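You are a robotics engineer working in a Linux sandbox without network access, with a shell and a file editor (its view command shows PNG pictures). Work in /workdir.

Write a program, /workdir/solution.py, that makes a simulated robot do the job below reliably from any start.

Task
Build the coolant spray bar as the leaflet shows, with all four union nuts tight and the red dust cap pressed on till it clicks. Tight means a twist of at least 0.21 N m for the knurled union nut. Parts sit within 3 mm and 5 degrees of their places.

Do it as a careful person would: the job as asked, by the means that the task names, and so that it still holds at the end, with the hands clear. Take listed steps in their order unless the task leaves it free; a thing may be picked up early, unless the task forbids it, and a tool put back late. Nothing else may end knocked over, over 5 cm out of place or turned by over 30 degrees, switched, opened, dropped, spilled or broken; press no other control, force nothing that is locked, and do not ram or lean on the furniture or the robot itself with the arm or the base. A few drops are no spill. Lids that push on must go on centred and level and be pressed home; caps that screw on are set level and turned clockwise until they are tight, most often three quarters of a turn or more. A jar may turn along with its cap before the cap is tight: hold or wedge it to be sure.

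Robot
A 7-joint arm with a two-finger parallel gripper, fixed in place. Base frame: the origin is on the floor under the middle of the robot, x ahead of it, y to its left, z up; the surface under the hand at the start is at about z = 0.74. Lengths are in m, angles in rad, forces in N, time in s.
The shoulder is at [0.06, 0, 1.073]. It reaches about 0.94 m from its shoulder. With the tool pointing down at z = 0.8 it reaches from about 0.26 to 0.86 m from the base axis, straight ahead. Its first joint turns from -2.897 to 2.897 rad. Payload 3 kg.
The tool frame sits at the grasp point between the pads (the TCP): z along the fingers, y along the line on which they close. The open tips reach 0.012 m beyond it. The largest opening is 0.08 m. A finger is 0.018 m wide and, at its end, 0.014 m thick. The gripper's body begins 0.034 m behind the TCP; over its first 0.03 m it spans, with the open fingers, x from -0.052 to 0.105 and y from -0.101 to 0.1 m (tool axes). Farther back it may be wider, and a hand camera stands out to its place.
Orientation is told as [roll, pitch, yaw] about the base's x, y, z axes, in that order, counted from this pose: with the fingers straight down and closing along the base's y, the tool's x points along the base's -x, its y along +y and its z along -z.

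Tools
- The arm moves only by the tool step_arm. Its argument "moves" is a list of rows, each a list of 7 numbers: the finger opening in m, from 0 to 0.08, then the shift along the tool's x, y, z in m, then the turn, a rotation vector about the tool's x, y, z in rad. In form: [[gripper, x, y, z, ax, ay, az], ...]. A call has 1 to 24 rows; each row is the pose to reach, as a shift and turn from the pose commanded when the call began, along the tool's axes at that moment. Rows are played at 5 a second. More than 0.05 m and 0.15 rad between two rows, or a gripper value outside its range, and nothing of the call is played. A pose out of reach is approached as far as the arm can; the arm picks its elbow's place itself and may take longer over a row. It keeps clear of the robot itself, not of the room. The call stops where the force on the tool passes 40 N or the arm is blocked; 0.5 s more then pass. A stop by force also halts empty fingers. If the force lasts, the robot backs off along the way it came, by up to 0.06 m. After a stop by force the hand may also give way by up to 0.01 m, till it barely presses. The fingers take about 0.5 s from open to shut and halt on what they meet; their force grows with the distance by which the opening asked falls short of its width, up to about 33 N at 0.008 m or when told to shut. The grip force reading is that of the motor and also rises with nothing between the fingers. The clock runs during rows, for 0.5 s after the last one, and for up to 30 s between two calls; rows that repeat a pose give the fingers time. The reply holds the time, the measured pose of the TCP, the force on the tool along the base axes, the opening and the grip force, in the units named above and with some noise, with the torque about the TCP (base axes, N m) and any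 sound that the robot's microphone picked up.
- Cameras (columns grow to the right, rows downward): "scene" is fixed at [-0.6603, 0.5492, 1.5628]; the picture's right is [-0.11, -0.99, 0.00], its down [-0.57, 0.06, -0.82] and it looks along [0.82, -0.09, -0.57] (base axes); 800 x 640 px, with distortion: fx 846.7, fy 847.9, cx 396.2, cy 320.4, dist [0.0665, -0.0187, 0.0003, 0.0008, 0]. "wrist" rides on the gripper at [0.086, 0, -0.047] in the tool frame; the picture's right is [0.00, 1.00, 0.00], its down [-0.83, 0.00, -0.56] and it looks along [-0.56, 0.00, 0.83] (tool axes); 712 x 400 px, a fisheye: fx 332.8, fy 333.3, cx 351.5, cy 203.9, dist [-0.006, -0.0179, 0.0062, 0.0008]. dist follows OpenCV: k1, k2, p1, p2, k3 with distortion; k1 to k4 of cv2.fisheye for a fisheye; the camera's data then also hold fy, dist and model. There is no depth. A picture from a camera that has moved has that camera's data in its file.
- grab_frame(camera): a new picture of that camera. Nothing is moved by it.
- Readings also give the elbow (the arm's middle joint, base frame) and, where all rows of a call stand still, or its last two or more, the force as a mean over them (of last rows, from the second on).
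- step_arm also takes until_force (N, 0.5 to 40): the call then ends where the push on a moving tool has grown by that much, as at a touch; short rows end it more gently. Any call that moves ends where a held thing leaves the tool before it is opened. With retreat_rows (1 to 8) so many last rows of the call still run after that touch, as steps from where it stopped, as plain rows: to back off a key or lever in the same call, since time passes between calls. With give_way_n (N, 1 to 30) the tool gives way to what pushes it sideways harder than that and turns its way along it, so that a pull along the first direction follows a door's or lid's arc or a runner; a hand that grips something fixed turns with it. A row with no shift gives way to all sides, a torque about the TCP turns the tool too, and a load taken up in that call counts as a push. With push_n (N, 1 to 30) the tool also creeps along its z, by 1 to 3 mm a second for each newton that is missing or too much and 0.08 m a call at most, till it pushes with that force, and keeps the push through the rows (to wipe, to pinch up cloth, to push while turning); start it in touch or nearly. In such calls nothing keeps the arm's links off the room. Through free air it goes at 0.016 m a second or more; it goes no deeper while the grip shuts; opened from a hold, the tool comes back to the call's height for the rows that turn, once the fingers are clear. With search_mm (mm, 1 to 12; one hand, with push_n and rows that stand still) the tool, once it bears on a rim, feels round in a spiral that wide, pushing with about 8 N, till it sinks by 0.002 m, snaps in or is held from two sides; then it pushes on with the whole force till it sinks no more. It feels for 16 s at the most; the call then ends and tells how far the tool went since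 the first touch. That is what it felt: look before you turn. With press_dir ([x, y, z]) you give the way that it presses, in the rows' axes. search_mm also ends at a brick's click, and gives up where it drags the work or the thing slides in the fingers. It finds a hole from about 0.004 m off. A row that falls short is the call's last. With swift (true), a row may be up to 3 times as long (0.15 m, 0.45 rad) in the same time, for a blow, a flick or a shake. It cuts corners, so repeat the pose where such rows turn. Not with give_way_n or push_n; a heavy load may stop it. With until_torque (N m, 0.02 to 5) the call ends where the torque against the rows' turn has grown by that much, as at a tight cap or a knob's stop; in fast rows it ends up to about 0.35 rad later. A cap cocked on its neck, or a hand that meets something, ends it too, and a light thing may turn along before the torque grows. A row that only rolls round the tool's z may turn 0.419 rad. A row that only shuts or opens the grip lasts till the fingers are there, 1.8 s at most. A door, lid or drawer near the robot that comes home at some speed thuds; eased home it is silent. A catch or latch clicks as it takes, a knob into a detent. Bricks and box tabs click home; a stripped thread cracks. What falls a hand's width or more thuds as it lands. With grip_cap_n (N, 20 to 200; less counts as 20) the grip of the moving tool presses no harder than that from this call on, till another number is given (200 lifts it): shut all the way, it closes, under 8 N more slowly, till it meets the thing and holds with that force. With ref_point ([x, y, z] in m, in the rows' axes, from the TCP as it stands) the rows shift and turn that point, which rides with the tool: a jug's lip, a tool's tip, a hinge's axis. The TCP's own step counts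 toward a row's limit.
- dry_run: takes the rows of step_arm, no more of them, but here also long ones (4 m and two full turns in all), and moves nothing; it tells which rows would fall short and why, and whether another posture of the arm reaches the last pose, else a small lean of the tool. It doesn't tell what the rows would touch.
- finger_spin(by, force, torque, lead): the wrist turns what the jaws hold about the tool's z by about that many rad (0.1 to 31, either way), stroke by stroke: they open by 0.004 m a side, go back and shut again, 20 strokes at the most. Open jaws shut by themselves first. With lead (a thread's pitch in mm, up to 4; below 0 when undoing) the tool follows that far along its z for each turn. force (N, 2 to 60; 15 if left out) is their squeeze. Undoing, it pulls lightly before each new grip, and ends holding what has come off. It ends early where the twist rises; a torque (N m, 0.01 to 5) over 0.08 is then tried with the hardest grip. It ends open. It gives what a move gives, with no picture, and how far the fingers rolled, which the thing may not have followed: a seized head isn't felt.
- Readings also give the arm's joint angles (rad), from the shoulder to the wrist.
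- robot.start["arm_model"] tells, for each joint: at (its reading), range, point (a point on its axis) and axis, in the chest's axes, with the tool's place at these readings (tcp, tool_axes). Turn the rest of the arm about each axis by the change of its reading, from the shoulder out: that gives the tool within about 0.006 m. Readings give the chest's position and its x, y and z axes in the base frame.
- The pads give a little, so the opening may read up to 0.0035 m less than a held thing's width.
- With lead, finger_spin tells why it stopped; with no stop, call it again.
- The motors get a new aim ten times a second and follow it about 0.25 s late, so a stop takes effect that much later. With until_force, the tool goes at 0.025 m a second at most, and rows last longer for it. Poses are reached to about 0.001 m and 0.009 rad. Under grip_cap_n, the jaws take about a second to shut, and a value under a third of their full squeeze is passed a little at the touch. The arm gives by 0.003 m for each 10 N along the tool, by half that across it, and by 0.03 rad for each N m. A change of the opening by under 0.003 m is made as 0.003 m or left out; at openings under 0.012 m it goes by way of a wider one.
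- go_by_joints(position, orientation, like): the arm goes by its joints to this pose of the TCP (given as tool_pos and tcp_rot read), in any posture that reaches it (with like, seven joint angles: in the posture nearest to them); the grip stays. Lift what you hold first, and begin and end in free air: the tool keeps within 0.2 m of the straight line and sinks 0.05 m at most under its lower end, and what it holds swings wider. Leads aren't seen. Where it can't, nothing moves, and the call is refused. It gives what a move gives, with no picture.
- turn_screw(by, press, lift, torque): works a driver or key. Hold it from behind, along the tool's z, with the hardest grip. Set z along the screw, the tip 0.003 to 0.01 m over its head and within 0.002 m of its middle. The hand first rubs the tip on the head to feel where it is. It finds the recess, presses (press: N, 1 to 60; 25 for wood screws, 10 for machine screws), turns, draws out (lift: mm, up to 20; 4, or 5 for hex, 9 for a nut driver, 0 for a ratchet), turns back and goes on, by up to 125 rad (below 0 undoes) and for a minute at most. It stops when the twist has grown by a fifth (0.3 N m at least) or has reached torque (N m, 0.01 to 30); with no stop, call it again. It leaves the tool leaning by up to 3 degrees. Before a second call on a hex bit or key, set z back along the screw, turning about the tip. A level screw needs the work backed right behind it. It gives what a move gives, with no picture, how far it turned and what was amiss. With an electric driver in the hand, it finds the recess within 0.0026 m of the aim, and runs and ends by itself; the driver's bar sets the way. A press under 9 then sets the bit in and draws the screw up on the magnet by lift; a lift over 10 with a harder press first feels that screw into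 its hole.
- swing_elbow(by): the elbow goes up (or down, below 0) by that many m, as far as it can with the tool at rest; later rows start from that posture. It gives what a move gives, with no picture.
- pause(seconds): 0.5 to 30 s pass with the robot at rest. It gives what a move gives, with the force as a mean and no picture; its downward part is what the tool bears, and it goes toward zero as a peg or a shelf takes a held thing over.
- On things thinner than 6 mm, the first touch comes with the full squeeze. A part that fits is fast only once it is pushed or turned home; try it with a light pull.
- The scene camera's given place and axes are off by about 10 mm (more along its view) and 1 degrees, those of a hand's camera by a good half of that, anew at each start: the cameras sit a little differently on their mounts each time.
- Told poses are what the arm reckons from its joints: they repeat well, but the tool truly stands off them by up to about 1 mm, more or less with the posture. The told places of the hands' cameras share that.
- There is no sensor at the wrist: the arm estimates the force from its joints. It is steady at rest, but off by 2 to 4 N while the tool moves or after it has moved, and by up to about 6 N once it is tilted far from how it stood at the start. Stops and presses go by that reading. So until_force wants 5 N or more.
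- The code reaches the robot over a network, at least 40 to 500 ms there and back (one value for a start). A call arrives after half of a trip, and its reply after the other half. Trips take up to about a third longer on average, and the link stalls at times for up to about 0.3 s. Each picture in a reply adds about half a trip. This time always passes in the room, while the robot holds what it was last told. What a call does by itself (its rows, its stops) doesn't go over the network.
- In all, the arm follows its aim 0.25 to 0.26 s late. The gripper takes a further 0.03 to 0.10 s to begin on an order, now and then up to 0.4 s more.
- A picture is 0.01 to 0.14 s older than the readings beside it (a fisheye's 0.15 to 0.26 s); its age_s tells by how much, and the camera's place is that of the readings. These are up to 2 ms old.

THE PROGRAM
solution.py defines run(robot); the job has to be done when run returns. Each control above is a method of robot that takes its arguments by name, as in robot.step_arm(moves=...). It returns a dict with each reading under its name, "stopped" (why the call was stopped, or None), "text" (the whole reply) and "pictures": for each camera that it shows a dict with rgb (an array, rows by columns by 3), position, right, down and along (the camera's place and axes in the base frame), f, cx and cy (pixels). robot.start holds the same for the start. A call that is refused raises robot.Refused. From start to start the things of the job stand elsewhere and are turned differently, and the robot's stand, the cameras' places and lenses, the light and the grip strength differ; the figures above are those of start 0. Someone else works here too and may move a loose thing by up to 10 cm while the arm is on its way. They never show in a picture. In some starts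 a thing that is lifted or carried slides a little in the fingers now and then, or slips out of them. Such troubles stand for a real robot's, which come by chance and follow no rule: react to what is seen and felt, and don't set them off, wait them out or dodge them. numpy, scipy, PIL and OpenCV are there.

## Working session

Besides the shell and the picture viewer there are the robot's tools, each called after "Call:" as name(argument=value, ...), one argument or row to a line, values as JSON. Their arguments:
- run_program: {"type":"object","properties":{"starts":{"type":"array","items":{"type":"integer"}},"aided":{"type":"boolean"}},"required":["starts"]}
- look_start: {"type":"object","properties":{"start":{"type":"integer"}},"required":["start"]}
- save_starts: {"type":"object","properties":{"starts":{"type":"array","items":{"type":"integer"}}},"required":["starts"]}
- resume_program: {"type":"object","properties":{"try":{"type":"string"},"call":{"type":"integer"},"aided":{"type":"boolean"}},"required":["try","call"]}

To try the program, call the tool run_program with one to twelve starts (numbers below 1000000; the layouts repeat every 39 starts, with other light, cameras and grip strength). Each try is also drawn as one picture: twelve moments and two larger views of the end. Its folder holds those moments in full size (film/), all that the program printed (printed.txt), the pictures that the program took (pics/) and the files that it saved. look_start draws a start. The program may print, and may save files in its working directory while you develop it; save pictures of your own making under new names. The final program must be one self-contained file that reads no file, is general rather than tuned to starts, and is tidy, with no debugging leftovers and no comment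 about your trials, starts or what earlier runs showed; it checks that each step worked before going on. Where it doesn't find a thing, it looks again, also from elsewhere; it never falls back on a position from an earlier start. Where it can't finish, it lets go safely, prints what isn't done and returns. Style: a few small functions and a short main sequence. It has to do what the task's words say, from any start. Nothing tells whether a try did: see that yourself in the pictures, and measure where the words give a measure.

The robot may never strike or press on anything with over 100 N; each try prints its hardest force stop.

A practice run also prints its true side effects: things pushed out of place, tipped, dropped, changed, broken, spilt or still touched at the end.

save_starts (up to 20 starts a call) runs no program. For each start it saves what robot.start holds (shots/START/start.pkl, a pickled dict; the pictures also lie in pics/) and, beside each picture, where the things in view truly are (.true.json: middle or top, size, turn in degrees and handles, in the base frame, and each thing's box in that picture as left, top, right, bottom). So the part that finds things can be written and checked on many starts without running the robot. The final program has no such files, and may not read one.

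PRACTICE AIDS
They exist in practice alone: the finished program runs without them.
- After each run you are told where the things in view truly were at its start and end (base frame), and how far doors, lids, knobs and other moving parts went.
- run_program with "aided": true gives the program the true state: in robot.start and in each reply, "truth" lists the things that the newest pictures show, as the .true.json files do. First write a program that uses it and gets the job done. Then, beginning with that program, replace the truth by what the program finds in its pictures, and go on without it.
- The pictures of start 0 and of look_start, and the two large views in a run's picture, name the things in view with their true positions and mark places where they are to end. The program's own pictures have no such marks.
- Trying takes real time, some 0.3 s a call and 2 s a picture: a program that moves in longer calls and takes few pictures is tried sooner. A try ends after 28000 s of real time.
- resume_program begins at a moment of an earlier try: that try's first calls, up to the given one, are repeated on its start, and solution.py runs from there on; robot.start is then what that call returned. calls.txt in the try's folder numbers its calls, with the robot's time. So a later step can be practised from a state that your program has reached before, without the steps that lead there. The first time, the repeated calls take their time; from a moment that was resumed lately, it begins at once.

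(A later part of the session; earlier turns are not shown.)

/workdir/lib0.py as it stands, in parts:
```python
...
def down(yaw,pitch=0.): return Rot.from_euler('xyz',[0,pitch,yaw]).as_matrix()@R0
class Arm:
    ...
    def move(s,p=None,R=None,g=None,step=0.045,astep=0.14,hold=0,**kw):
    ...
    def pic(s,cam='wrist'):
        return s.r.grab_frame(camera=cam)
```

Call:
run_program(
  starts=[30],
  aided=true,
)

```text
start 30: the program ran to its end; ended at 78 s after 67 calls; force stops 0; side effects: none; picture: runs/004_start30/film.png
truly, at the start (base frame, m): spray bar body middle [0.501, 0.396, 0.766], turned -170.0 degrees; white check valve middle [0.366, 0.443, 0.751], turned 30.0 degrees; steel hose tail middle [0.279, 0.633, 0.776], turned 130.0 degrees; blue strainer middle [0.185, 0.504, 0.751], turned 101.0 degrees; brass spray jet middle [0.102, 0.573, 0.752], turned 140.0 degrees; blue strainer middle [0.229, 0.44, 0.751], turned -103.0 degrees; brass spray jet middle [0.364, 0.548, 0.767], turned -84.0 degrees; blue strainer middle [0.223, 0.576, 0.756], turned -67.0 degrees; brass spray jet middle [0.39, 0.484, 0.752], turned 2.0 degrees; knurled union nut middle [0.572, 0.283, 0.755], turned 23.0 degrees; knurled union nut middle [0.753, 0.196, 0.769], turned -79.0 degrees; knurled union nut middle [0.72, 0.291, 0.769], turned -98.0 degrees; knurled union nut middle [0.728, 0.119, 0.769], turned 113.0 degrees; red dust cap middle [0.782, 0.083, 0.767], turned -171.0 degrees; black parts board middle [0.276, 0.587, 0.749], turned -45.0 degrees; spray bar leaflet middle [0.655, 0.63, 0.873], turned -37.0 degrees
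truly, at the end (base frame, m): spray bar body middle [0.501, 0.396, 0.766], turned -170.0 degrees; white check valve middle [0.366, 0.443, 0.751], turned 30.0 degrees; steel hose tail middle [0.279, 0.633, 0.776], turned 130.0 degrees; blue strainer middle [0.185, 0.504, 0.751], turned 101.0 degrees; brass spray jet middle [0.102, 0.573, 0.752], turned 140.0 degrees; blue strainer middle [0.229, 0.44, 0.751], turned -103.0 degrees; brass spray jet middle [0.364, 0.548, 0.767], turned -84.0 degrees; blue strainer middle [0.223, 0.576, 0.756], turned -67.0 degrees; brass spray jet middle [0.39, 0.484, 0.752], turned 2.0 degrees; knurled union nut middle [0.572, 0.283, 0.755], turned 23.0 degrees; knurled union nut middle [0.753, 0.196, 0.769], turned -79.0 degrees; knurled union nut middle [0.72, 0.291, 0.769], turned -98.0 degrees; knurled union nut middle [0.728, 0.119, 0.769], turned 113.0 degrees; red dust cap middle [0.782, 0.083, 0.767], turned -171.0 degrees; black parts board middle [0.694, 0.165, 0.749], turned -66.0 degrees; duster middle [0.993, 0.097, 0.757], its own corners [[1.088, 0.093, 0.741], [1.059, 0.172, 0.749], [0.897, 0.065, 0.741], [1.015, -0.012, 0.741]], 27% lying open

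grip_width: 0.08
grip_force: 0.0
joint angles: [0.586, 0.532, 0.07, 1.695, 0.113, 0.578, -0.372]
elbow: [0.25, 0.1329, 1.304]
joints allow a turn about the tool's z of: [2.793, -3.84]
chest position: [-0.0001, -0.0002, 1.0731]
chest axes: [[1.0, -0.0001, 0.0], [0.0001, 1.0, 0.0], [0.0, 0.0, 1.0]] [] [0.6445913  0.45002317 0.97      ]
time_s: 9.1
tool_pos: [0.4661, 0.5466, 0.8792]
tcp_rot: [-0.002, -0.355, 0.927]
contact_force: [0.1, -0.6, -0.7]
wrist_torque: [0.08, 0.02, 0.01]
grip_width: 0.08
grip_force: 0.1
joint angles: [0.927, 0.536, 0.003, 1.97, -0.019, 0.283, 0.021]
elbow: [0.1992, 0.1861, 1.303]
joints allow a turn about the tool's z of: [2.793, -4.363]
chest position: [-0.0001, -0.0002, 1.0731]
chest axes: [[1.0, 0.0001, 0.0], [-0.0001, 1.0, 0.0], [0.0, 0.0, 1.0]] [] [0.46680974 0.54642711 0.88      ]
time_s: 11.4
tool_pos: [0.6262, 0.4263, 0.8796]
tcp_rot: [0.0, -0.355, 0.927]
contact_force: [-1.4, 0.7, 0.0]
wrist_torque: [-0.02, -0.06, 0.0]
grip_width: 0.08
grip_force: 0.0
joint angles: [0.506, 0.607, 0.143, 1.841, 0.073, 0.361, -0.38]
elbow: [0.2709, 0.1302, 1.2861]
joints allow a turn about the tool's z of: [2.967, -3.84]
chest position: [-0.0001, -0.0002, 1.0731]
chest axes: [[1.0, -0.0001, 0.0], [0.0001, 1.0, 0.0], [0.0, 0.0, 1.0]] [] [0.62653685 0.42606411 0.88      ]
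taken dict_keys(['stopped', 'text', 'taken', 'truth', 'pictures'])
spray bar body [0.501 0.396 0.766] [0.5012, 0.396, 0.8104] [0.501 0.396 0.811]
white check valve [0.366 0.443 0.751] [0.3656, 0.4434, 0.7955] [0.366 0.443 0.796]
steel hose tail [0.279 0.633 0.776] [0.2787, 0.6331, 0.8214] [0.279 0.633 0.821]
blue strainer [0.185 0.504 0.751] [0.1845, 0.5039, 0.7951] [0.185 0.504 0.796]
brass spray jet [0.102 0.573 0.752] [0.102, 0.5732, 0.7969] [0.102 0.573 0.797]
blue strainer [0.229 0.44  0.751] [0.2285, 0.4404, 0.7956] [0.229 0.44  0.796]
brass spray jet [0.364 0.548 0.767] [0.3635, 0.5484, 0.812] [0.364 0.548 0.812]
blue strainer [0.223 0.576 0.756] [0.2225, 0.5764, 0.8007] [0.223 0.576 0.801]
brass spray jet [0.39  0.484 0.752] [0.3899, 0.484, 0.7963] [0.39  0.484 0.797]
knurled union nut [0.572 0.283 0.755] [0.5716, 0.2833, 0.7993] [0.572 0.283 0.8  ]
knurled union nut [0.753 0.196 0.769] [0.7529, 0.1959, 0.8136] [0.753 0.196 0.814]
knurled union nut [0.72  0.291 0.769] [0.7196, 0.2917, 0.8136] [0.72  0.291 0.814]
knurled union nut [0.728 0.119 0.769] [0.7278, 0.1191, 0.8128] [0.728 0.119 0.814]
red dust cap [0.782 0.083 0.767] [0.782, 0.083, 0.8111] [0.782 0.083 0.812]
```

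```bash
cd /workdir; ls runs/004_start30 runs/004_start30/pics; head -c 1500 runs/004_start30/calls.txt; cat > mont.py <<'E'
import cv2,sys,numpy as np
# usage: mont.py out cols scale [crop x0,y0,x1,y1|-] files...
out,cols,k,crop=sys.argv[1],int(sys.argv[2]),float(sys.argv[3]),sys.argv[4]
ims=[]
for f in sys.argv[5:]:
    im=cv2.imread(f)
    if crop!='-':
        x0,y0,x1,y1=map(int,crop.split(',')); im=im[y0:y1,x0:x1]
    im=cv2.resize(im,None,fx=k,fy=k,interpolation=cv2.INTER_CUBIC if k>1 else cv2.INTER_AREA)
    cv2.putText(im,f.split('/')[-1][:-4],(3,14),0,.45,(0,255,255),1)
    ims.append(im)
h=max(i.shape[0] for i in ims); w=max(i.shape[1] for i in ims)
ims=[cv2.copyMakeBorder(i,0,h-i.shape[0],0,w-i.shape[1],0) for i in ims]
while len(ims)%cols: ims.append(np.zeros_like(ims[0]))
cv2.imwrite(out,np.vstack([np.hstack(ims[i:i+cols]) for i in range(0,len(ims),cols)]))
E
python3 mont.py tmp/c.png 2 1.3 - $(ls runs/004_start30/pics/*wrist.png | sed -n 2,5p)
```

```text
runs/004_start30:
calls.txt
film
film.png
pics
printed.txt
solution.py

runs/004_start30/pics:
000_scene.json
000_scene.png
000_wrist.json
000_wrist.png
002_wrist.json
002_wrist.png
004_wrist.json
004_wrist.png
007_wrist.json
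007_wrist.png
009_wrist.json
009_wrist.png
011_wrist.json
011_wrist.png
016_wrist.json
016_wrist.png
021_wrist.json
021_wrist.png
026_wrist.json
026_wrist.png
030_wrist.json
030_wrist.png
035_wrist.json
035_wrist.png
040_wrist.json
040_wrist.png
045_wrist.json
045_wrist.png
050_wrist.json
050_wrist.png
054_wrist.json
054_wrist.png
059_wrist.json
059_wrist.png
064_wrist.json
064_wrist.png
069_wrist.json
069_wrist.png
074_wrist.json
074_wrist.png
078_wrist.json
078_wrist.png
1 2.5 s step_arm
2 2.7 s grab_frame
3 4.4 s step_arm
4 4.6 s grab_frame
5 6.8 s step_arm
6 7.0 s grab_frame
7 9.1 s step_arm
8 9.3 s grab_frame
9 11.4 s step_arm
10 11.6 s grab_frame
11 13.4 s step_arm
12 14.8 s step_arm
13 16.0 s step_arm
14 16.2 s grab_frame
15 17.5 s step_arm
16 19.1 s step_arm
17 20.4 s step_arm
18 20.6 s grab_frame
19 21.8 s step_arm
20 23.5 s step_arm
21 24.7 s step_arm
22 24.9 s grab_frame
23 25.9 s step_arm
24 27.6 s step_arm
25 28.9 s step_arm
26 29.1 s grab_frame
27 30.3 s step_arm
28 31.6 s step_arm
29 32.9 s step_arm
30 33.1 s grab_frame
31 34.3 s step_arm
32 36.0 s step_arm
33 37.3 s step_arm
34 37.5 s grab_frame
35 38.7 s step_arm
36 40.2 s step_arm
37 41.6 s step_arm
38 41.8 s grab_frame
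39 43.0 s step_arm
40 45.2 s step_arm
41 47.3 s step_arm
42 47.5 s grab_frame
43 48.7 s step_arm
44 50.7 s step_arm
45 52.0 s step_arm
46 52.2 s grab_frame
47 53.4 s step_arm
48 55.5 s step_arm
49 56.8 s step_arm
50 57.0 s grab_frame
51 58.4 s step_arm
52 60.9 s step_arm
53 62.9 s step_arm
54 63.1 s grab_frame
55 64.3 s step_arm
56 66.4 s step_arm
57 68.4 s step_arm
58 68.6 s grab_frame
59 69.8 s step_arm
60 71.3 s step_arm
61 72.7 s step_arm
62 72.8 s grab_frame
63 74.0 s step_arm
64 75.2 s step_arm
65 76.5 s step_arm
66 76.7 s grab_frame
67 77.9 s step_arm
```

View /workdir/tmp/c.png

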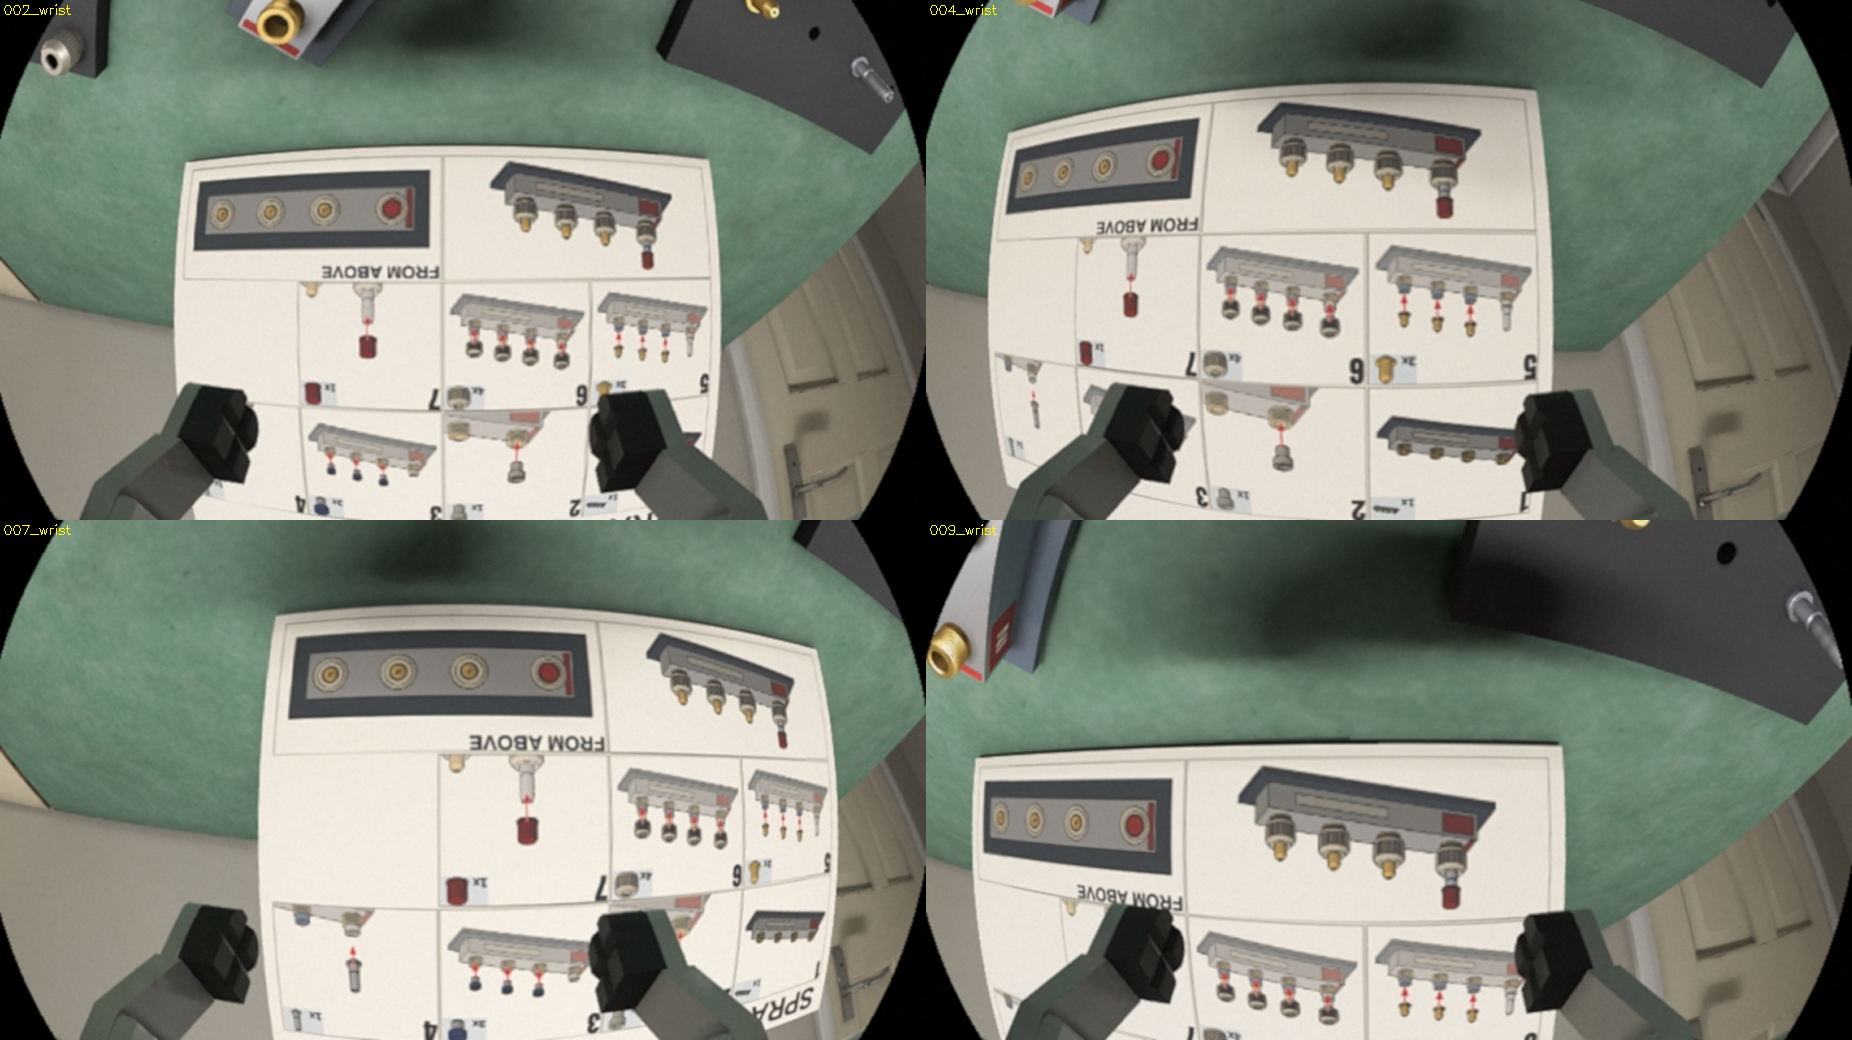

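```bash
cd /workdir; python3 mont.py tmp/c.png 4 3 272,200,432,400 $(ls runs/004_start30/pics/*wrist.png | sed -n '8,15p'); python3 mont.py tmp/d.png 3 3 252,200,452,400 $(ls runs/004_start30/pics/*wrist.png | sed -n '16,20p'); python3 mont.py tmp/e.png 1 2 - runs/004_start30/pics/016_wrist.png
```

```text
(no output)
```

View /workdir/tmp/c.png

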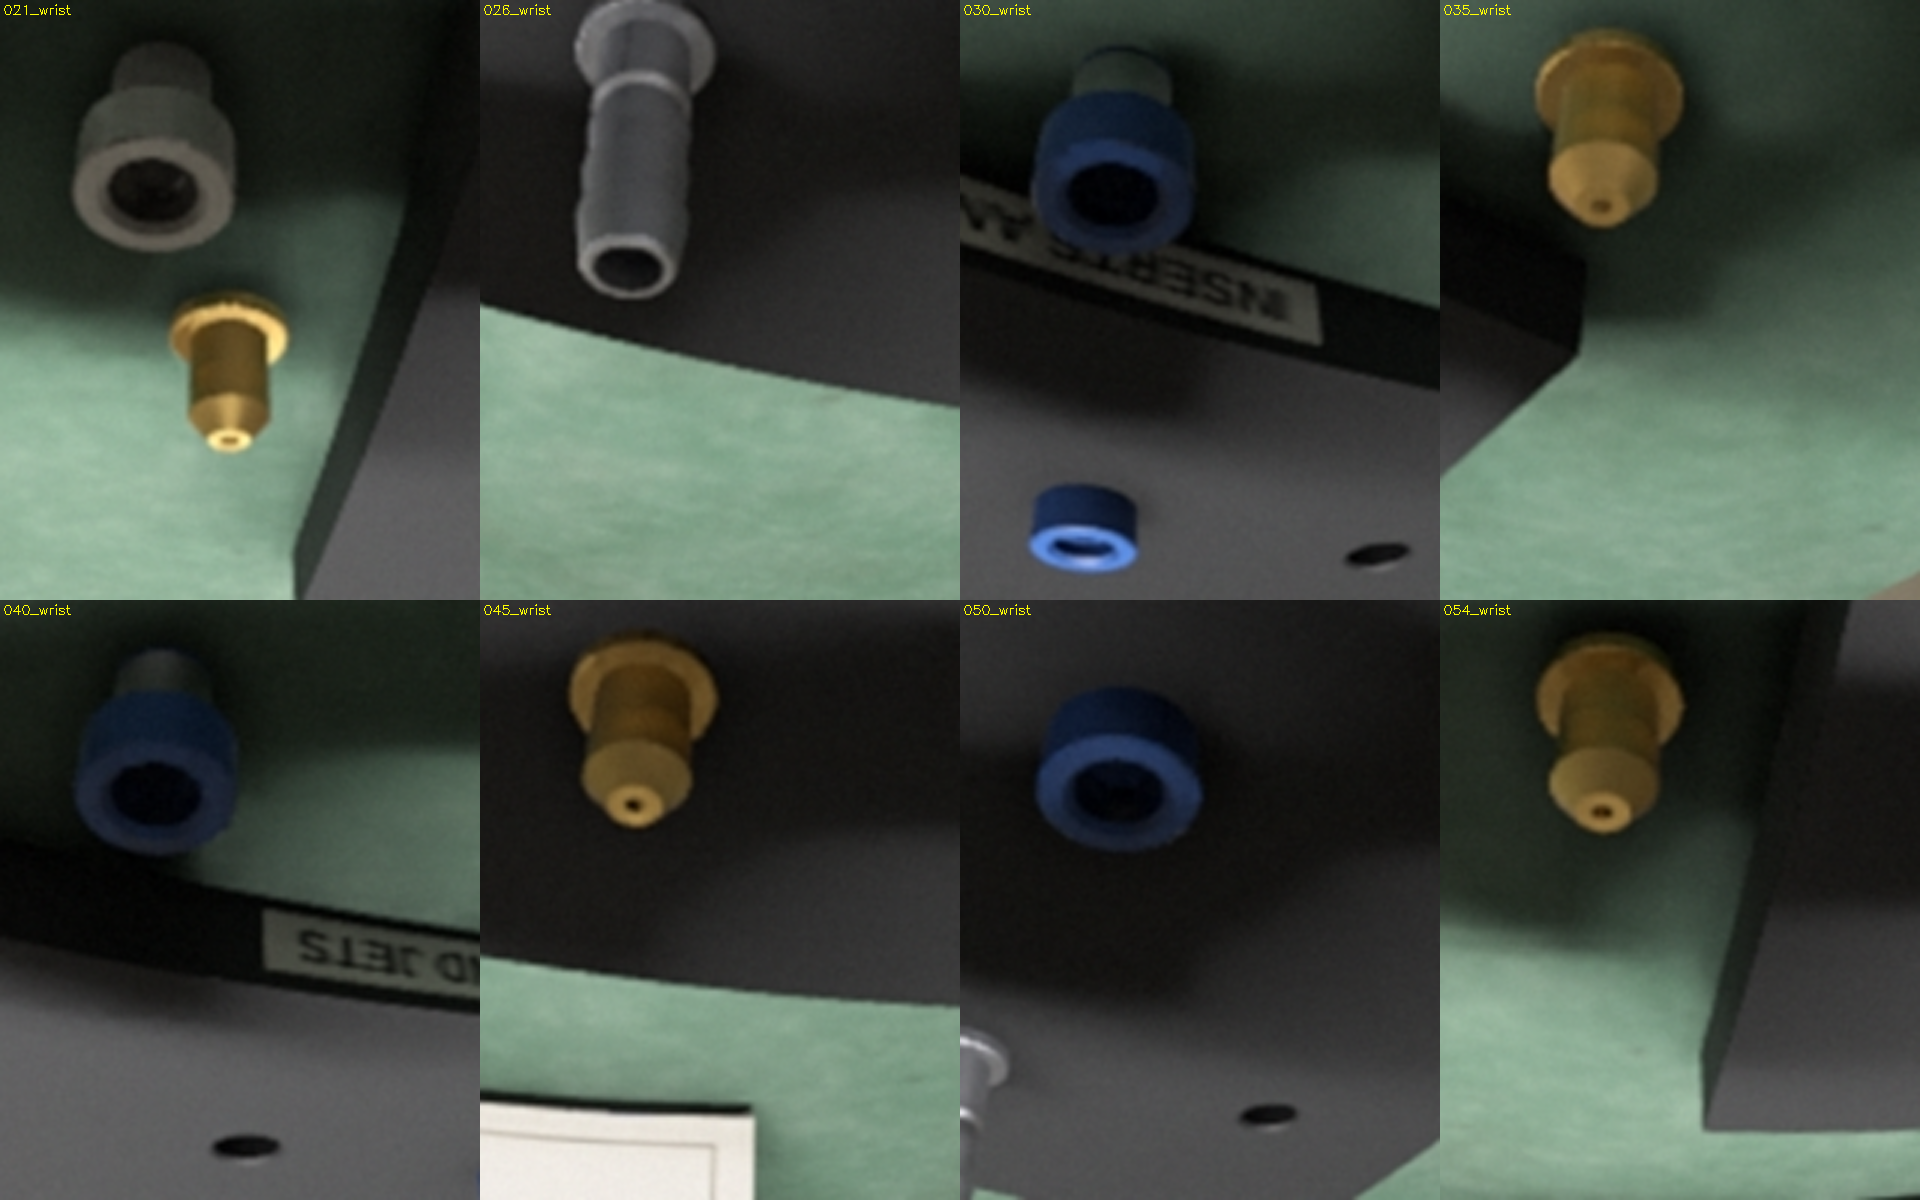

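View /workdir/tmp/d.png

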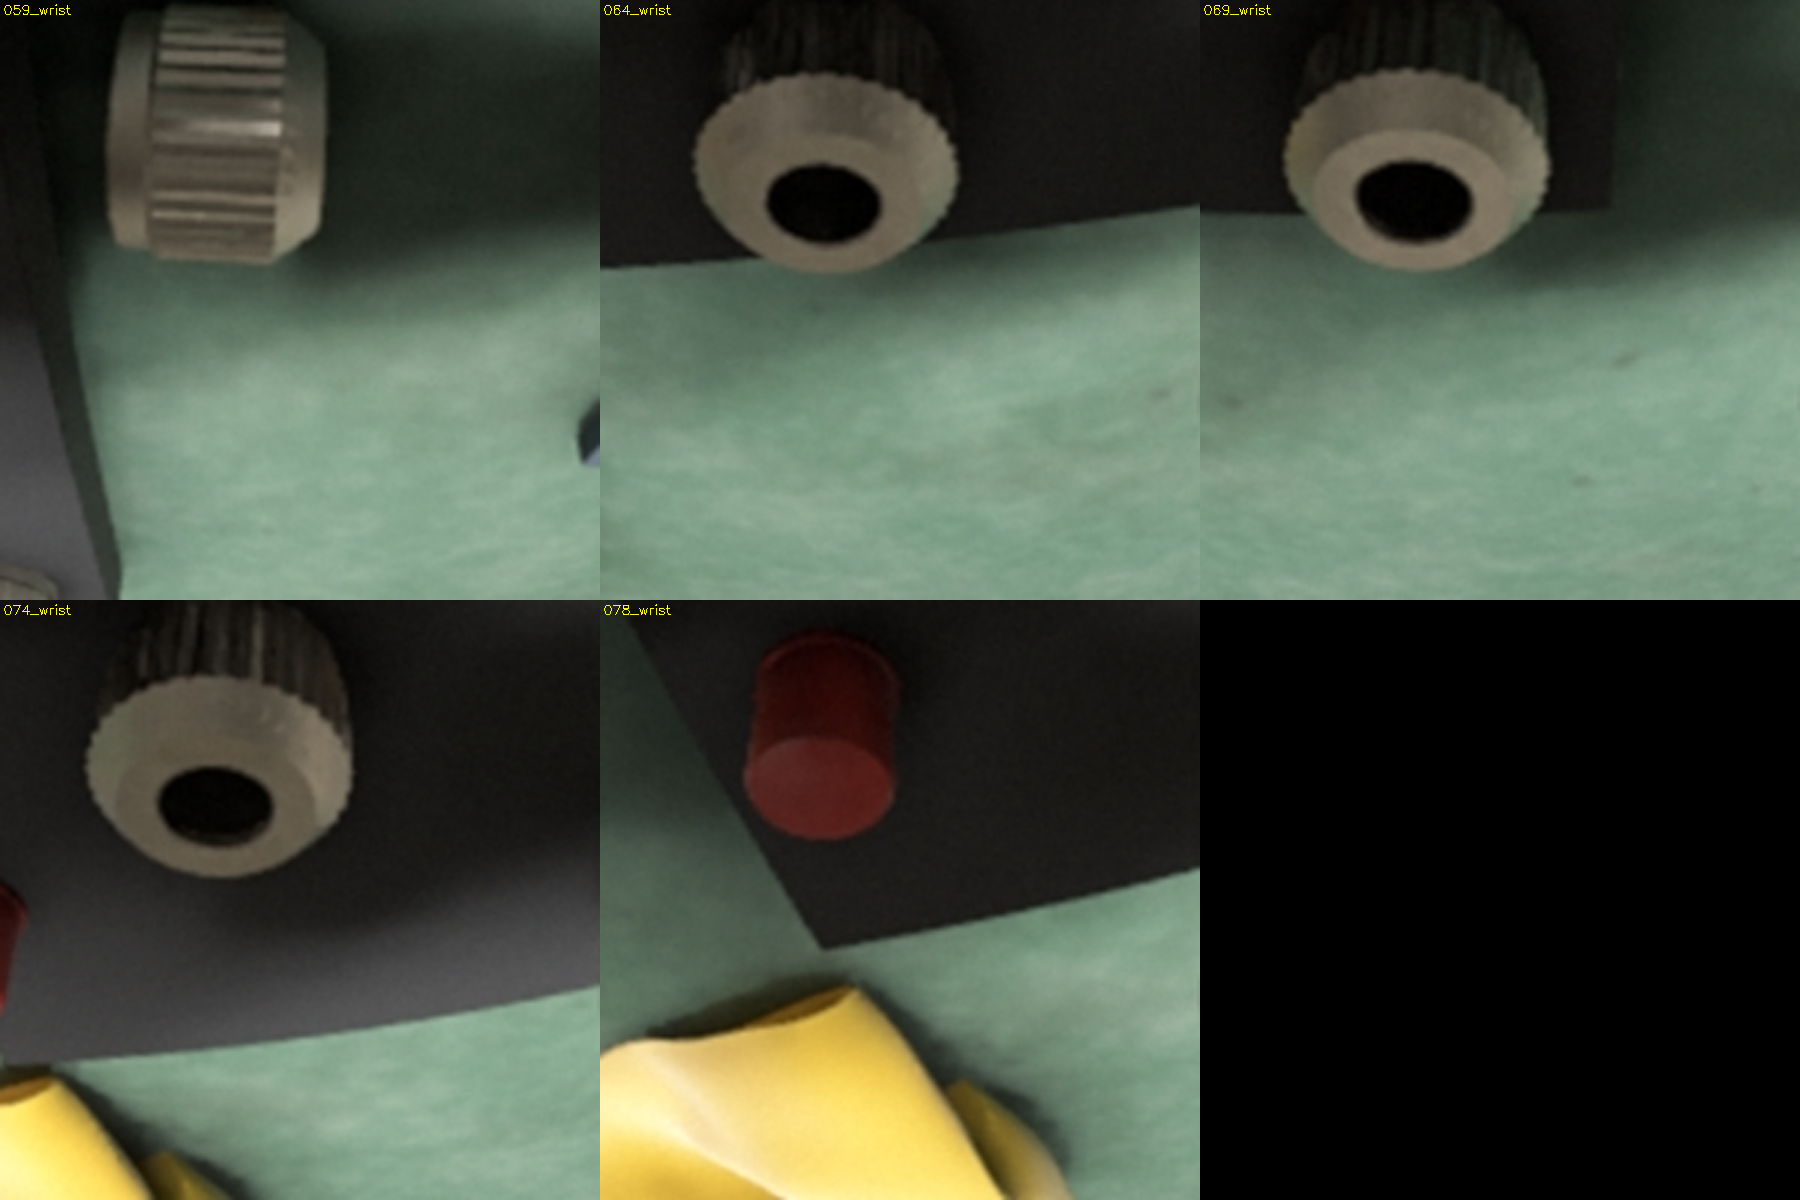

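View /workdir/tmp/e.png

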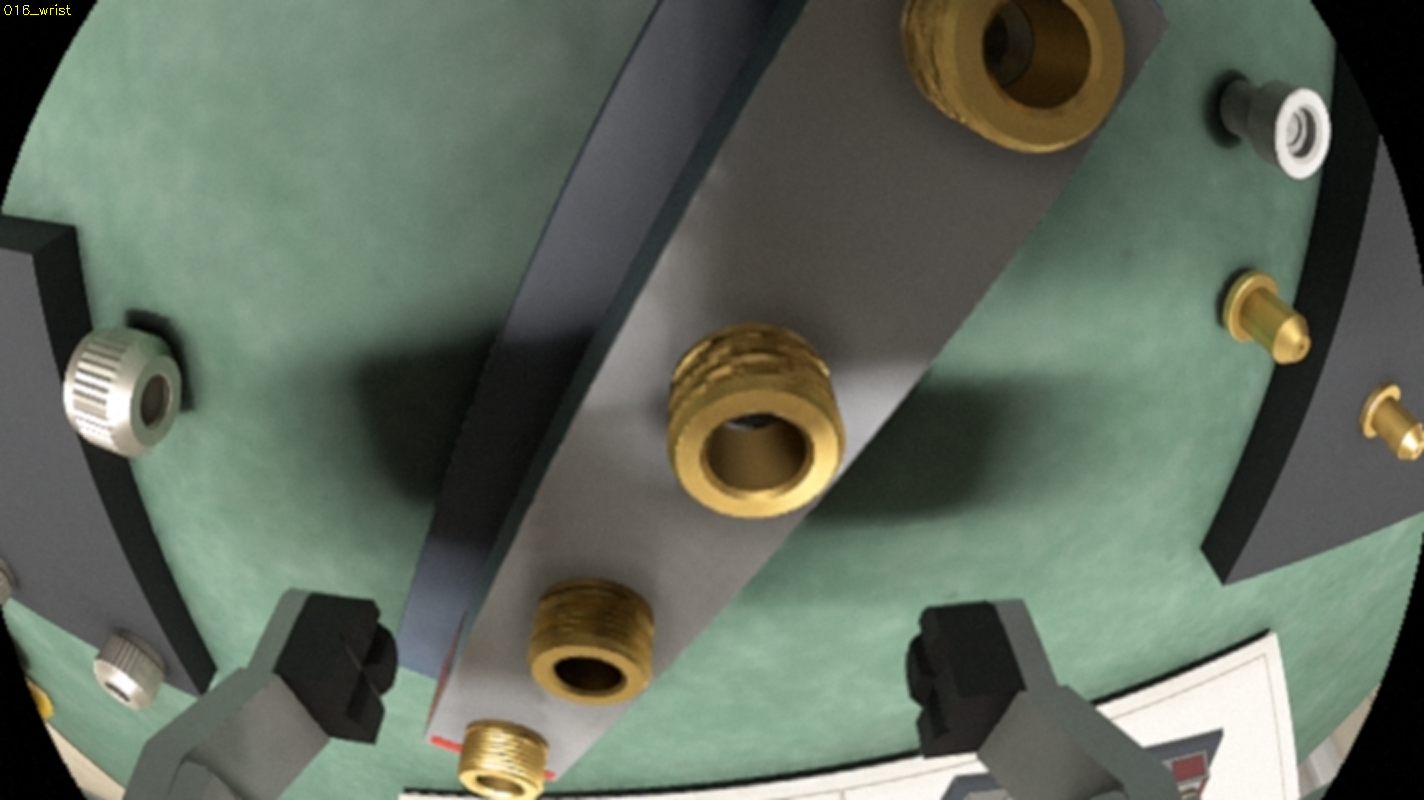

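```bash
cd /workdir; cat > tmp/tab2.py <<'E'
import json,numpy as np,pickle,collections
short={'spray bar body':'B','white check valve':'V','steel hose tail':'T','blue strainer':'S','brass spray jet':'J','knurled union nut':'N','red dust cap':'C','black parts board':'P'}
for s in range(39):
    t=json.load(open(f'shots/{s}/pics/000_scene.true.json'))['things']
    st=pickle.load(open(f'shots/{s}/start.pkl','rb'))
    m=st['arm_model']; sh=m['point'][0]
    out=[]
    for x in t:
        n=short.get(x['name'],x['name']); c=x['centre']
        r=np.hypot(c[0]-sh[0],c[1]-sh[1])
        if n=='B':
            d=np.array([np.cos(np.radians(x['yaw'])),np.sin(np.radians(x['yaw']))])*0.08
            out.append('B %.3f %.3f'%(np.linalg.norm(c[:2]+d-sh[:2]),np.linalg.norm(c[:2]-d-sh[:2])))
        if n in 'VTSJNC' and (r>0.78 or (x['tilt']>3)): out.append(f"{n}{x['tilt']}:{r:.3f}"+(f"@{(x['yaw']-np.degrees(np.arctan2(c[1],c[0]-.06))+180)%360-180:.0f}" if x['tilt']>3 else ''))
    print(s,sh,[l for l in st['text'].split('\n') if 'chest pos' in l][0][15:],' '.join(out))
E
python3 tmp/tab2.py
```

```text
0 [0.06, 0.0, 0.0]  [0.0001, -0.0, 1.0729] B 0.654 0.520 J102:0.674@149 J102:0.597@-117
1 [0.06, 0.0, 0.0]  [0.0001, -0.0001, 1.073] B 0.651 0.541 J102:0.701@153 C0:0.784
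2 [0.06, 0.0, 0.0]  [0.0002, -0.0, 1.0729] B 0.586 0.745 S180:0.558@146 N90:0.787@30
3 [0.06, 0.0, 0.0]  [0.0001, -0.0002, 1.0731] B 0.629 0.781 T0:0.819 J0:0.845 N180:0.780@92 N0:0.866
4 [0.06, 0.0, 0.0]  [0.0, -0.0001, 1.073] B 0.619 0.484 N180:0.666@-129
5 [0.06, 0.0, 0.0]  [-0.0, 0.0001, 1.0729] B 0.632 0.758 V76:0.608@-59 T96:0.698@174 J102:0.560@75 N0:0.790 N0:0.813 C90:0.857@40
6 [0.06, 0.0, 0.0]  [0.0, -0.0001, 1.073] B 0.611 0.708
7 [0.06, 0.0, 0.0]  [0.0001, -0.0002, 1.0729] B 0.621 0.502 T96:0.485@-7 J102:0.597@152 C0:0.785
8 [0.06, 0.0, 0.0]  [-0.0, -0.0002, 1.0731] B 0.776 0.616 N90:0.824@-154 N0:0.858 N0:0.804 C0:0.877
9 [0.06, 0.0, 0.0]  [0.0001, -0.0, 1.073] B 0.821 0.661 S76:0.625@-87 J0:0.782 S76:0.615@-51 J0:0.822
10 [0.06, 0.0, 0.0]  [-0.0001, -0.0, 1.0728] B 0.641 0.668 V76:0.551@71 T96:0.540@85 N90:0.786@39 N90:0.828@38
11 [0.06, 0.0, 0.0]  [0.0, 0.0001, 1.073] B 0.773 0.625 T0:0.801 S76:0.610@71 J102:0.824@-41 N90:0.642@-148 N0:0.876 N0:0.793 N180:0.713@-50 C0:0.823
12 [0.06, 0.0, 0.0]  [0.0001, 0.0001, 1.0731] B 0.604 0.764 T0:0.801 N90:0.576@-156 N90:0.844@38 N0:0.862
13 [0.06, 0.0, 0.0]  [0.0001, -0.0001, 1.0731] B 0.841 0.689 V76:0.706@-145 J102:0.709@-172 J102:0.658@113 N0:0.883 N0:0.799 C0:0.842
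14 [0.06, 0.0, 0.0]  [-0.0001, 0.0001, 1.0731] B 0.720 0.704 V76:0.572@96 T96:0.582@63 S76:0.694@166 C90:0.820@-111
15 [0.06, 0.0, 0.0]  [-0.0001, 0.0, 1.0728] B 0.519 0.605 C180:0.589@87
16 [0.06, 0.0, 0.0]  [-0.0001, 0.0001, 1.0731] B 0.614 0.766 T0:0.801 S180:0.608@-83 J0:0.822 N180:0.771@38 N0:0.823 C0:0.795
17 [0.06, 0.0, 0.0]  [-0.0, -0.0001, 1.0731] B 0.510 0.584 V76:0.480@88 T96:0.678@141 N180:0.537@-25
18 [0.06, 0.0, 0.0]  [0.0, 0.0, 1.0729] B 0.712 0.553 S76:0.713@89 J102:0.552@55 S76:0.605@44 N180:0.532@159 N180:0.557@9
19 [0.06, 0.0, 0.0]  [-0.0, 0.0001, 1.073] B 0.594 0.495 T0:0.789 S76:0.618@-25 J0:0.834 N90:0.666@146
20 [0.06, 0.0, 0.0]  [0.0002, -0.0001, 1.0729] B 0.562 0.713 S76:0.584@-105 J102:0.548@88 S76:0.569@-63 N0:0.821 N0:0.821 C90:0.641@114
21 [0.06, 0.0, 0.0]  [0.0001, 0.0, 1.0729] B 0.789 0.629 N90:0.590@108 N0:0.850 N0:0.786
22 [0.06, 0.0, 0.0]  [0.0, 0.0, 1.073] B 0.690 0.559 J102:0.648@131 S76:0.558@-38 N0:0.793
23 [0.06, 0.0, 0.0]  [0.0, -0.0001, 1.0731] B 0.832 0.701 T0:0.801 J0:0.782 S76:0.609@-100 J102:0.628@-142 J0:0.822 N0:0.823
24 [0.06, 0.0, 0.0]  [0.0001, 0.0001, 1.073] B 0.741 0.723 S76:0.651@49 S76:0.666@-124 J0:0.790 N90:0.611@21 N0:0.820 N0:0.805 C0:0.785
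25 [0.06, 0.0, 0.0]  [-0.0001, -0.0002, 1.073] B 0.636 0.767 T0:0.792 S76:0.696@-50 S76:0.677@82 J0:0.809 N39:0.615@-26 N0:0.877 N0:0.809
26 [0.06, 0.0, 0.0]  [-0.0, 0.0001, 1.0732] B 0.759 0.599 S76:0.608@-114 J0:0.797 J102:0.661@171 S76:0.676@61 J102:0.851@-78 N0:0.788
27 [0.06, 0.0, 0.0]  [-0.0001, -0.0001, 1.0729] B 0.486 0.624
28 [0.06, 0.0, 0.0]  [0.0001, 0.0, 1.073] B 0.553 0.665 S76:0.555@10 J102:0.585@-53 J0:0.803 N180:0.549@109
29 [0.06, 0.0, 0.0]  [0.0002, -0.0001, 1.073] B 0.691 0.534 N0:0.821 N90:0.662@-151 N0:0.793 C0:0.831
30 [0.06, 0.0, 0.0]  [-0.0001, -0.0002, 1.0731] B 0.527 0.662 N90:0.585@-6
31 [0.06, 0.0, 0.0]  [0.0, -0.0, 1.073] B 0.562 0.648 J102:0.520@-134 N0:0.804 N0:0.807
32 [0.06, 0.0, 0.0]  [0.0001, -0.0, 1.073] B 0.451 0.603 S76:0.725@167 C90:0.751@77
33 [0.06, 0.0, 0.0]  [-0.0002, 0.0001, 1.0732] B 0.505 0.660 T96:0.576@-127 S76:0.640@-139 S76:0.527@123 N90:0.484@31
34 [0.06, 0.0, 0.0]  [-0.0001, -0.0001, 1.0731] B 0.721 0.568 J102:0.643@103 N90:0.624@-54 N0:0.794 C0:0.806
35 [0.06, 0.0, 0.0]  [0.0002, 0.0, 1.0731] B 0.547 0.707 J102:0.545@166 N0:0.811 N90:0.803@-27
36 [0.06, 0.0, 0.0]  [-0.0001, 0.0001, 1.073] B 0.631 0.650 S76:0.616@-132 N180:0.578@114
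37 [0.06, 0.0, 0.0]  [-0.0001, 0.0001, 1.073] B 0.674 0.557 J102:0.711@17 C0:0.835
38 [0.06, 0.0, 0.0]  [-0.0, -0.0001, 1.0727] B 0.644 0.507 T96:0.469@75
```

```bash
cd /workdir; cat lib0.py > solution.py; cat >> solution.py <<'E'
def run(robot):
    a=Arm(robot)
    T=robot.start['truth']
    B=[t for t in T if t['name']=='spray bar body'][0]
    c=np.array(B['centre']); b=np.arctan2(c[1],c[0]-.06)
    log=[]
    def shot():
        r=a.pic(); log.append(dict(pic=r['pictures']['wrist'],last={k:v for k,v in a.last.items() if k not in('pictures','truth')},truth=r['truth']))
    for dy,pit,dist in [(0,0,.2),(1.2,0,.17),(-1.2,0,.17),(0,-.5,.2),(-1.2,.5,.2),(1.2,.5,.2),(2.2,0.3,.15),(-2.2,0.3,.15),(0.6,0.3,.13)]:
        R=down(b+dy,pit)
        tgt=c+[0,0,.026]
        p=tgt-R@(np.array([.086,0,-.047])+dist*np.array([-.56,0,.83]))
        p[2]=max(p[2],.84)
        a.move(p,R,hold=2); shot()
    a.move([a.p[0],a.p[1],.9],down(b))
    for g in (0.08,.05,.03,.018,.0):
        a.move(g=g,hold=5); shot()
    r=robot.grab_frame(camera='scene')
    pickle.dump(log,open('log.pkl','wb'))
    print(robot.dry_run(moves=[[.08,-.5,0,0,0,0,0]]))
E
```

```text
(no output)
```

Call:
run_program(
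  starts=[27,15],
  aided=true,
)

```text
start 27: the program ran to its end; ended at 44 s after 31 calls; force stops 0; side effects: none; picture: runs/005_start27/film.png
truly, at the start (base frame, m): spray bar body middle [0.479, 0.362, 0.766], turned -169.0 degrees; white check valve middle [0.347, 0.419, 0.751], turned -58.0 degrees; steel hose tail middle [0.218, 0.486, 0.761], turned -177.0 degrees; blue strainer middle [0.417, 0.5, 0.751], turned -155.0 degrees; brass spray jet middle [0.24, 0.427, 0.752], turned -75.0 degrees; blue strainer middle [0.194, 0.605, 0.756], turned 88.0 degrees; brass spray jet middle [0.378, 0.534, 0.767], turned -84.0 degrees; blue strainer middle [0.28, 0.52, 0.756], turned -10.0 degrees; brass spray jet middle [0.298, 0.375, 0.752], turned 43.0 degrees; knurled union nut middle [0.597, 0.108, 0.769], turned 23.0 degrees; knurled union nut middle [0.717, 0.148, 0.769], turned 152.0 degrees; knurled union nut middle [0.719, 0.323, 0.751], turned -95.0 degrees; knurled union nut middle [0.689, 0.012, 0.769], turned 16.0 degrees; red dust cap middle [0.787, 0.076, 0.767], turned 165.0 degrees; black parts board middle [0.687, 0.117, 0.749], turned -42.0 degrees
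truly, at the end (base frame, m): spray bar body middle [0.479, 0.362, 0.766], turned -169.0 degrees; white check valve middle [0.347, 0.419, 0.751], turned -58.0 degrees; steel hose tail middle [0.218, 0.486, 0.761], turned -177.0 degrees; blue strainer middle [0.417, 0.5, 0.751], turned -155.0 degrees; brass spray jet middle [0.24, 0.427, 0.752], turned -75.0 degrees; blue strainer middle [0.194, 0.605, 0.756], turned 88.0 degrees; brass spray jet middle [0.378, 0.534, 0.767], turned -84.0 degrees; blue strainer middle [0.28, 0.52, 0.756], turned -10.0 degrees; brass spray jet middle [0.298, 0.375, 0.752], turned 43.0 degrees; knurled union nut middle [0.597, 0.108, 0.769], turned 23.0 degrees; knurled union nut middle [0.717, 0.148, 0.769], turned 152.0 degrees; knurled union nut middle [0.719, 0.323, 0.751], turned -95.0 degrees; knurled union nut middle [0.689, 0.012, 0.769], turned 16.0 degrees; red dust cap middle [0.787, 0.076, 0.767], turned 165.0 degrees; black parts board middle [0.29, 0.573, 0.749], turned -45.0 degrees; black parts board middle [0.687, 0.117, 0.749], turned -42.0 degrees
ow 1 (row 1: the arm would meet the robot's body; short by 0.14 m and 0.0 rad; another posture of the arm reaches the last pose)", 'truth': [{'name': 'spray bar body', 'centre': [0.479, 0.362, 0.766], 'size': [0.244, 0.072, 0.052], 'yaw': -169.0, 'tilt': 0, 'foot_top_z': [0.74, 0.792]}, {'name': 'white check valve', 'centre': [0.347, 0.419, 0.751], 'size': [0.018, 0.018, 0.022], 'yaw': -58.0, 'tilt': 0, 'foot_top_z': [0.74, 0.762]}, {'name': 'steel hose tail', 'centre': [0.218, 0.486, 0.761], 'size': [0.018, 0.018, 0.043], 'yaw': -177.0, 'tilt': 0, 'foot_top_z': [0.74, 0.783]}, {'name': 'blue strainer', 'centre': [0.417, 0.5, 0.751], 'size': [0.018, 0.018, 0.022], 'yaw': -155.0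, 'tilt': 0, 'foot_top_z': [0.74, 0.762]}, {'name': 'brass spray jet', 'centre': [0.24, 0.427, 0.752], 'size': [0.018, 0.018, 0.024], 'yaw': -75.0, 'tilt': 0, 'foot_top_z': [0.74, 0.764]}, {'name': 'blue strainer', 'centre': [0.194, 0.605, 0.756], 'size': [0.018, 0.018, 0.022], 'yaw': 88.0, 'tilt': 0, 'foot_top_z': [0.745, 0.767]}, {'name': 'brass spray jet', 'centre': [0.378, 0.534, 0.767], 'size': [0.018, 0.018, 0.024], 'yaw': -84.0, 'tilt': 0, 'foot_top_z': [0.754, 0.779]}, {'name': 'blue strainer', 'centre': [0.28, 0.52, 0.756], 'size': [0.018, 0.018, 0.022], 'yaw': -10.0, 'tilt': 0, 'foot_top_z': [0.745, 0.767]}, {'name': 'brass spray jet', 'centre': [0.298, 0.375, 0.752], 'size': [0.018, 0.018, 0.024], 'yaw': 43.0, 'tilt': 0, 'foot_top_z': [0.74, 0.764]}, {'name': 'knurled union nut', 'centre': [0.597, 0.108, 0.769], 'size': [0.03, 0.03, 0.023], 'yaw': 23.0, 'tilt': 0, 'foot_top_z': [0.758, 0.781]}, {'name': 'knurled union nut', 'centre': [0.717, 0.148, 0.769], 'size': [0.03, 0.03, 0.023], 'yaw': 152.0, 'tilt': 0, 'foot_top_z': [0.758, 0.781]}, {'name': 'knurled union nut', 'centre': [0.719, 0.323, 0.751], 'size': [0.03, 0.03, 0.023], 'yaw': -95.0, 'tilt': 0, 'foot_top_z': [0.74, 0.763]}, {'name': 'knurled union nut', 'centre': [0.689, 0.012, 0.769], 'size': [0.03, 0.03, 0.023], 'yaw': 16.0, 'tilt': 0, 'foot_top_z': [0.758, 0.781]}, {'name': 'red dust cap', 'centre': [0.787, 0.076, 0.767], 'size': [0.017, 0.017, 0.018], 'yaw': 165.0, 'tilt': 0, 'foot_top_z': [0.758, 0.776]}, {'name': 'black parts board', 'centre': [0.29, 0.573, 0.749], 'size': [0.26, 0.2, 0.018], 'yaw': -45.0, 'tilt': 0, 'foot_top_z': [0.74, 0.758]}, {'name': 'black parts board', 'centre': [0.687, 0.117, 0.749], 'size': [0.26, 0.2, 0.018], 'yaw': -42.0, 'tilt': 0, 'foot_top_z': [0.74, 0.758]}], 'pictures':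 {}}

start 15: the program ran to its end; ended at 41 s after 31 calls; force stops 0; side effects: none; picture: runs/005_start15/film.png
truly, at the start (base frame, m): spray bar body middle [0.47, 0.378, 0.766], turned -80.0 degrees; white check valve middle [0.279, 0.52, 0.756], turned -107.0 degrees; steel hose tail middle [0.293, 0.619, 0.776], turned 130.0 degrees; blue strainer middle [0.117, 0.555, 0.751], turned -68.0 degrees; brass spray jet middle [0.246, 0.448, 0.752], turned 74.0 degrees; blue strainer middle [0.187, 0.486, 0.751], turned -81.0 degrees; brass spray jet middle [0.378, 0.534, 0.767], turned -84.0 degrees; blue strainer middle [0.155, 0.519, 0.751], turned -146.0 degrees; brass spray jet middle [0.251, 0.661, 0.767], turned -91.0 degrees; knurled union nut middle [0.608, 0.193, 0.769], turned 45.0 degrees; knurled union nut middle [0.571, 0.109, 0.751], turned -136.0 degrees; knurled union nut middle [0.618, 0.267, 0.769], turned -127.0 degrees; knurled union nut middle [0.732, 0.092, 0.769], turned -77.0 degrees; red dust cap middle [0.647, 0.046, 0.749], turned 91.0 degrees; black parts board middle [0.29, 0.573, 0.749], turned -45.0 degrees
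truly, at the end (base frame, m): spray bar body middle [0.47, 0.378, 0.766], turned -80.0 degrees; white check valve middle [0.279, 0.52, 0.756], turned -107.0 degrees; steel hose tail middle [0.293, 0.619, 0.776], turned 130.0 degrees; brass spray jet middle [0.246, 0.448, 0.752], turned 74.0 degrees; blue strainer middle [0.187, 0.486, 0.751], turned -81.0 degrees; brass spray jet middle [0.378, 0.534, 0.767], turned -84.0 degrees; blue strainer middle [0.155, 0.519, 0.751], turned -146.0 degrees; brass spray jet middle [0.251, 0.661, 0.767], turned -91.0 degrees; knurled union nut middle [0.608, 0.193, 0.769], turned 45.0 degrees; knurled union nut middle [0.571, 0.109, 0.751], turned -136.0 degrees; knurled union nut middle [0.618, 0.267, 0.769], turned -127.0 degrees; knurled union nut middle [0.732, 0.092, 0.769], turned -77.0 degrees; red dust cap middle [0.647, 0.046, 0.749], turned 91.0 degrees; spray bar leaflet middle [0.675, 0.583, 0.873], turned -45.0 degrees; black parts board middle [0.29, 0.573, 0.749], turned -45.0 degrees; black parts board middle [0.707, 0.177, 0.749], turned -50.0 degrees
: the arm would meet the robot's body; short by 0.131 m and 0.0 rad; another posture of the arm reaches the last pose)", 'truth': [{'name': 'spray bar body', 'centre': [0.47, 0.378, 0.766], 'size': [0.244, 0.072, 0.052], 'yaw': -80.0, 'tilt': 0, 'foot_top_z': [0.74, 0.792]}, {'name': 'white check valve', 'centre': [0.279, 0.52, 0.756], 'size': [0.018, 0.018, 0.022], 'yaw': -107.0, 'tilt': 0, 'foot_top_z': [0.745, 0.767]}, {'name': 'steel hose tail', 'centre': [0.293, 0.619, 0.776], 'size': [0.018, 0.018, 0.043], 'yaw': 130.0, 'tilt': 0, 'foot_top_z': [0.754, 0.797]}, {'name': 'brass spray jet', 'centre': [0.246, 0.448, 0.752], 'size': [0.018, 0.018, 0.024], 'yaw':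 74.0, 'tilt': 0, 'foot_top_z': [0.74, 0.764]}, {'name': 'blue strainer', 'centre': [0.187, 0.486, 0.751], 'size': [0.018, 0.018, 0.022], 'yaw': -81.0, 'tilt': 0, 'foot_top_z': [0.74, 0.762]}, {'name': 'brass spray jet', 'centre': [0.378, 0.534, 0.767], 'size': [0.018, 0.018, 0.024], 'yaw': -84.0, 'tilt': 0, 'foot_top_z': [0.754, 0.779]}, {'name': 'blue strainer', 'centre': [0.155, 0.519, 0.751], 'size': [0.018, 0.018, 0.022], 'yaw': -146.0, 'tilt': 0, 'foot_top_z': [0.74, 0.762]}, {'name': 'brass spray jet', 'centre': [0.251, 0.661, 0.767], 'size': [0.018, 0.018, 0.024], 'yaw': -91.0, 'tilt': 0, 'foot_top_z': [0.754, 0.779]}, {'name': 'knurled union nut', 'centre': [0.608, 0.193, 0.769], 'size': [0.03, 0.03, 0.023], 'yaw': 45.0, 'tilt': 0, 'foot_top_z': [0.758, 0.781]}, {'name': 'knurled union nut', 'centre': [0.571, 0.109, 0.751], 'size': [0.03, 0.03, 0.023], 'yaw': -136.0, 'tilt': 0, 'foot_top_z': [0.74, 0.763]}, {'name': 'knurled union nut', 'centre': [0.618, 0.267, 0.769], 'size': [0.03, 0.03, 0.023], 'yaw': -127.0, 'tilt': 0, 'foot_top_z': [0.758, 0.781]}, {'name': 'knurled union nut', 'centre': [0.732, 0.092, 0.769], 'size': [0.03, 0.03, 0.023], 'yaw': -77.0, 'tilt': 0, 'foot_top_z': [0.758, 0.781]}, {'name': 'red dust cap', 'centre': [0.647, 0.046, 0.749], 'size': [0.017, 0.017, 0.018], 'yaw': 91.0, 'tilt': 180, 'foot_top_z': [0.74, 0.759]}, {'name': 'spray bar leaflet', 'centre': [0.675, 0.583, 0.873], 'size': [0.42, 0.193, 0.265], 'yaw': -45.0, 'tilt': 0, 'foot_top_z': [0.74, 1.005]}, {'name': 'black parts board', 'centre': [0.29, 0.573, 0.749], 'size': [0.26, 0.2, 0.018], 'yaw': -45.0, 'tilt': 0, 'foot_top_z': [0.74, 0.758]}, {'name': 'black parts board', 'centre': [0.707, 0.177, 0.749], 'size': [0.26, 0.2, 0.018], 'yaw': -50.0, 'tilt': 0, 'foot_top_z': [0.74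, 0.758]}], 'pictures': {}}
```

```bash
cd /workdir; ls runs/005_start27; python3 mont.py tmp/c.png 3 0.9 - $(ls runs/005_start27/pics/*wrist.png | sed -n '2,10p'); python3 mont.py tmp/d.png 2 2.5 170,260,530,400 $(ls runs/005_start27/pics/*wrist.png | sed -n '12,15p')
```

```text
calls.txt
film
film.png
log.pkl
pics
printed.txt
solution.py
```

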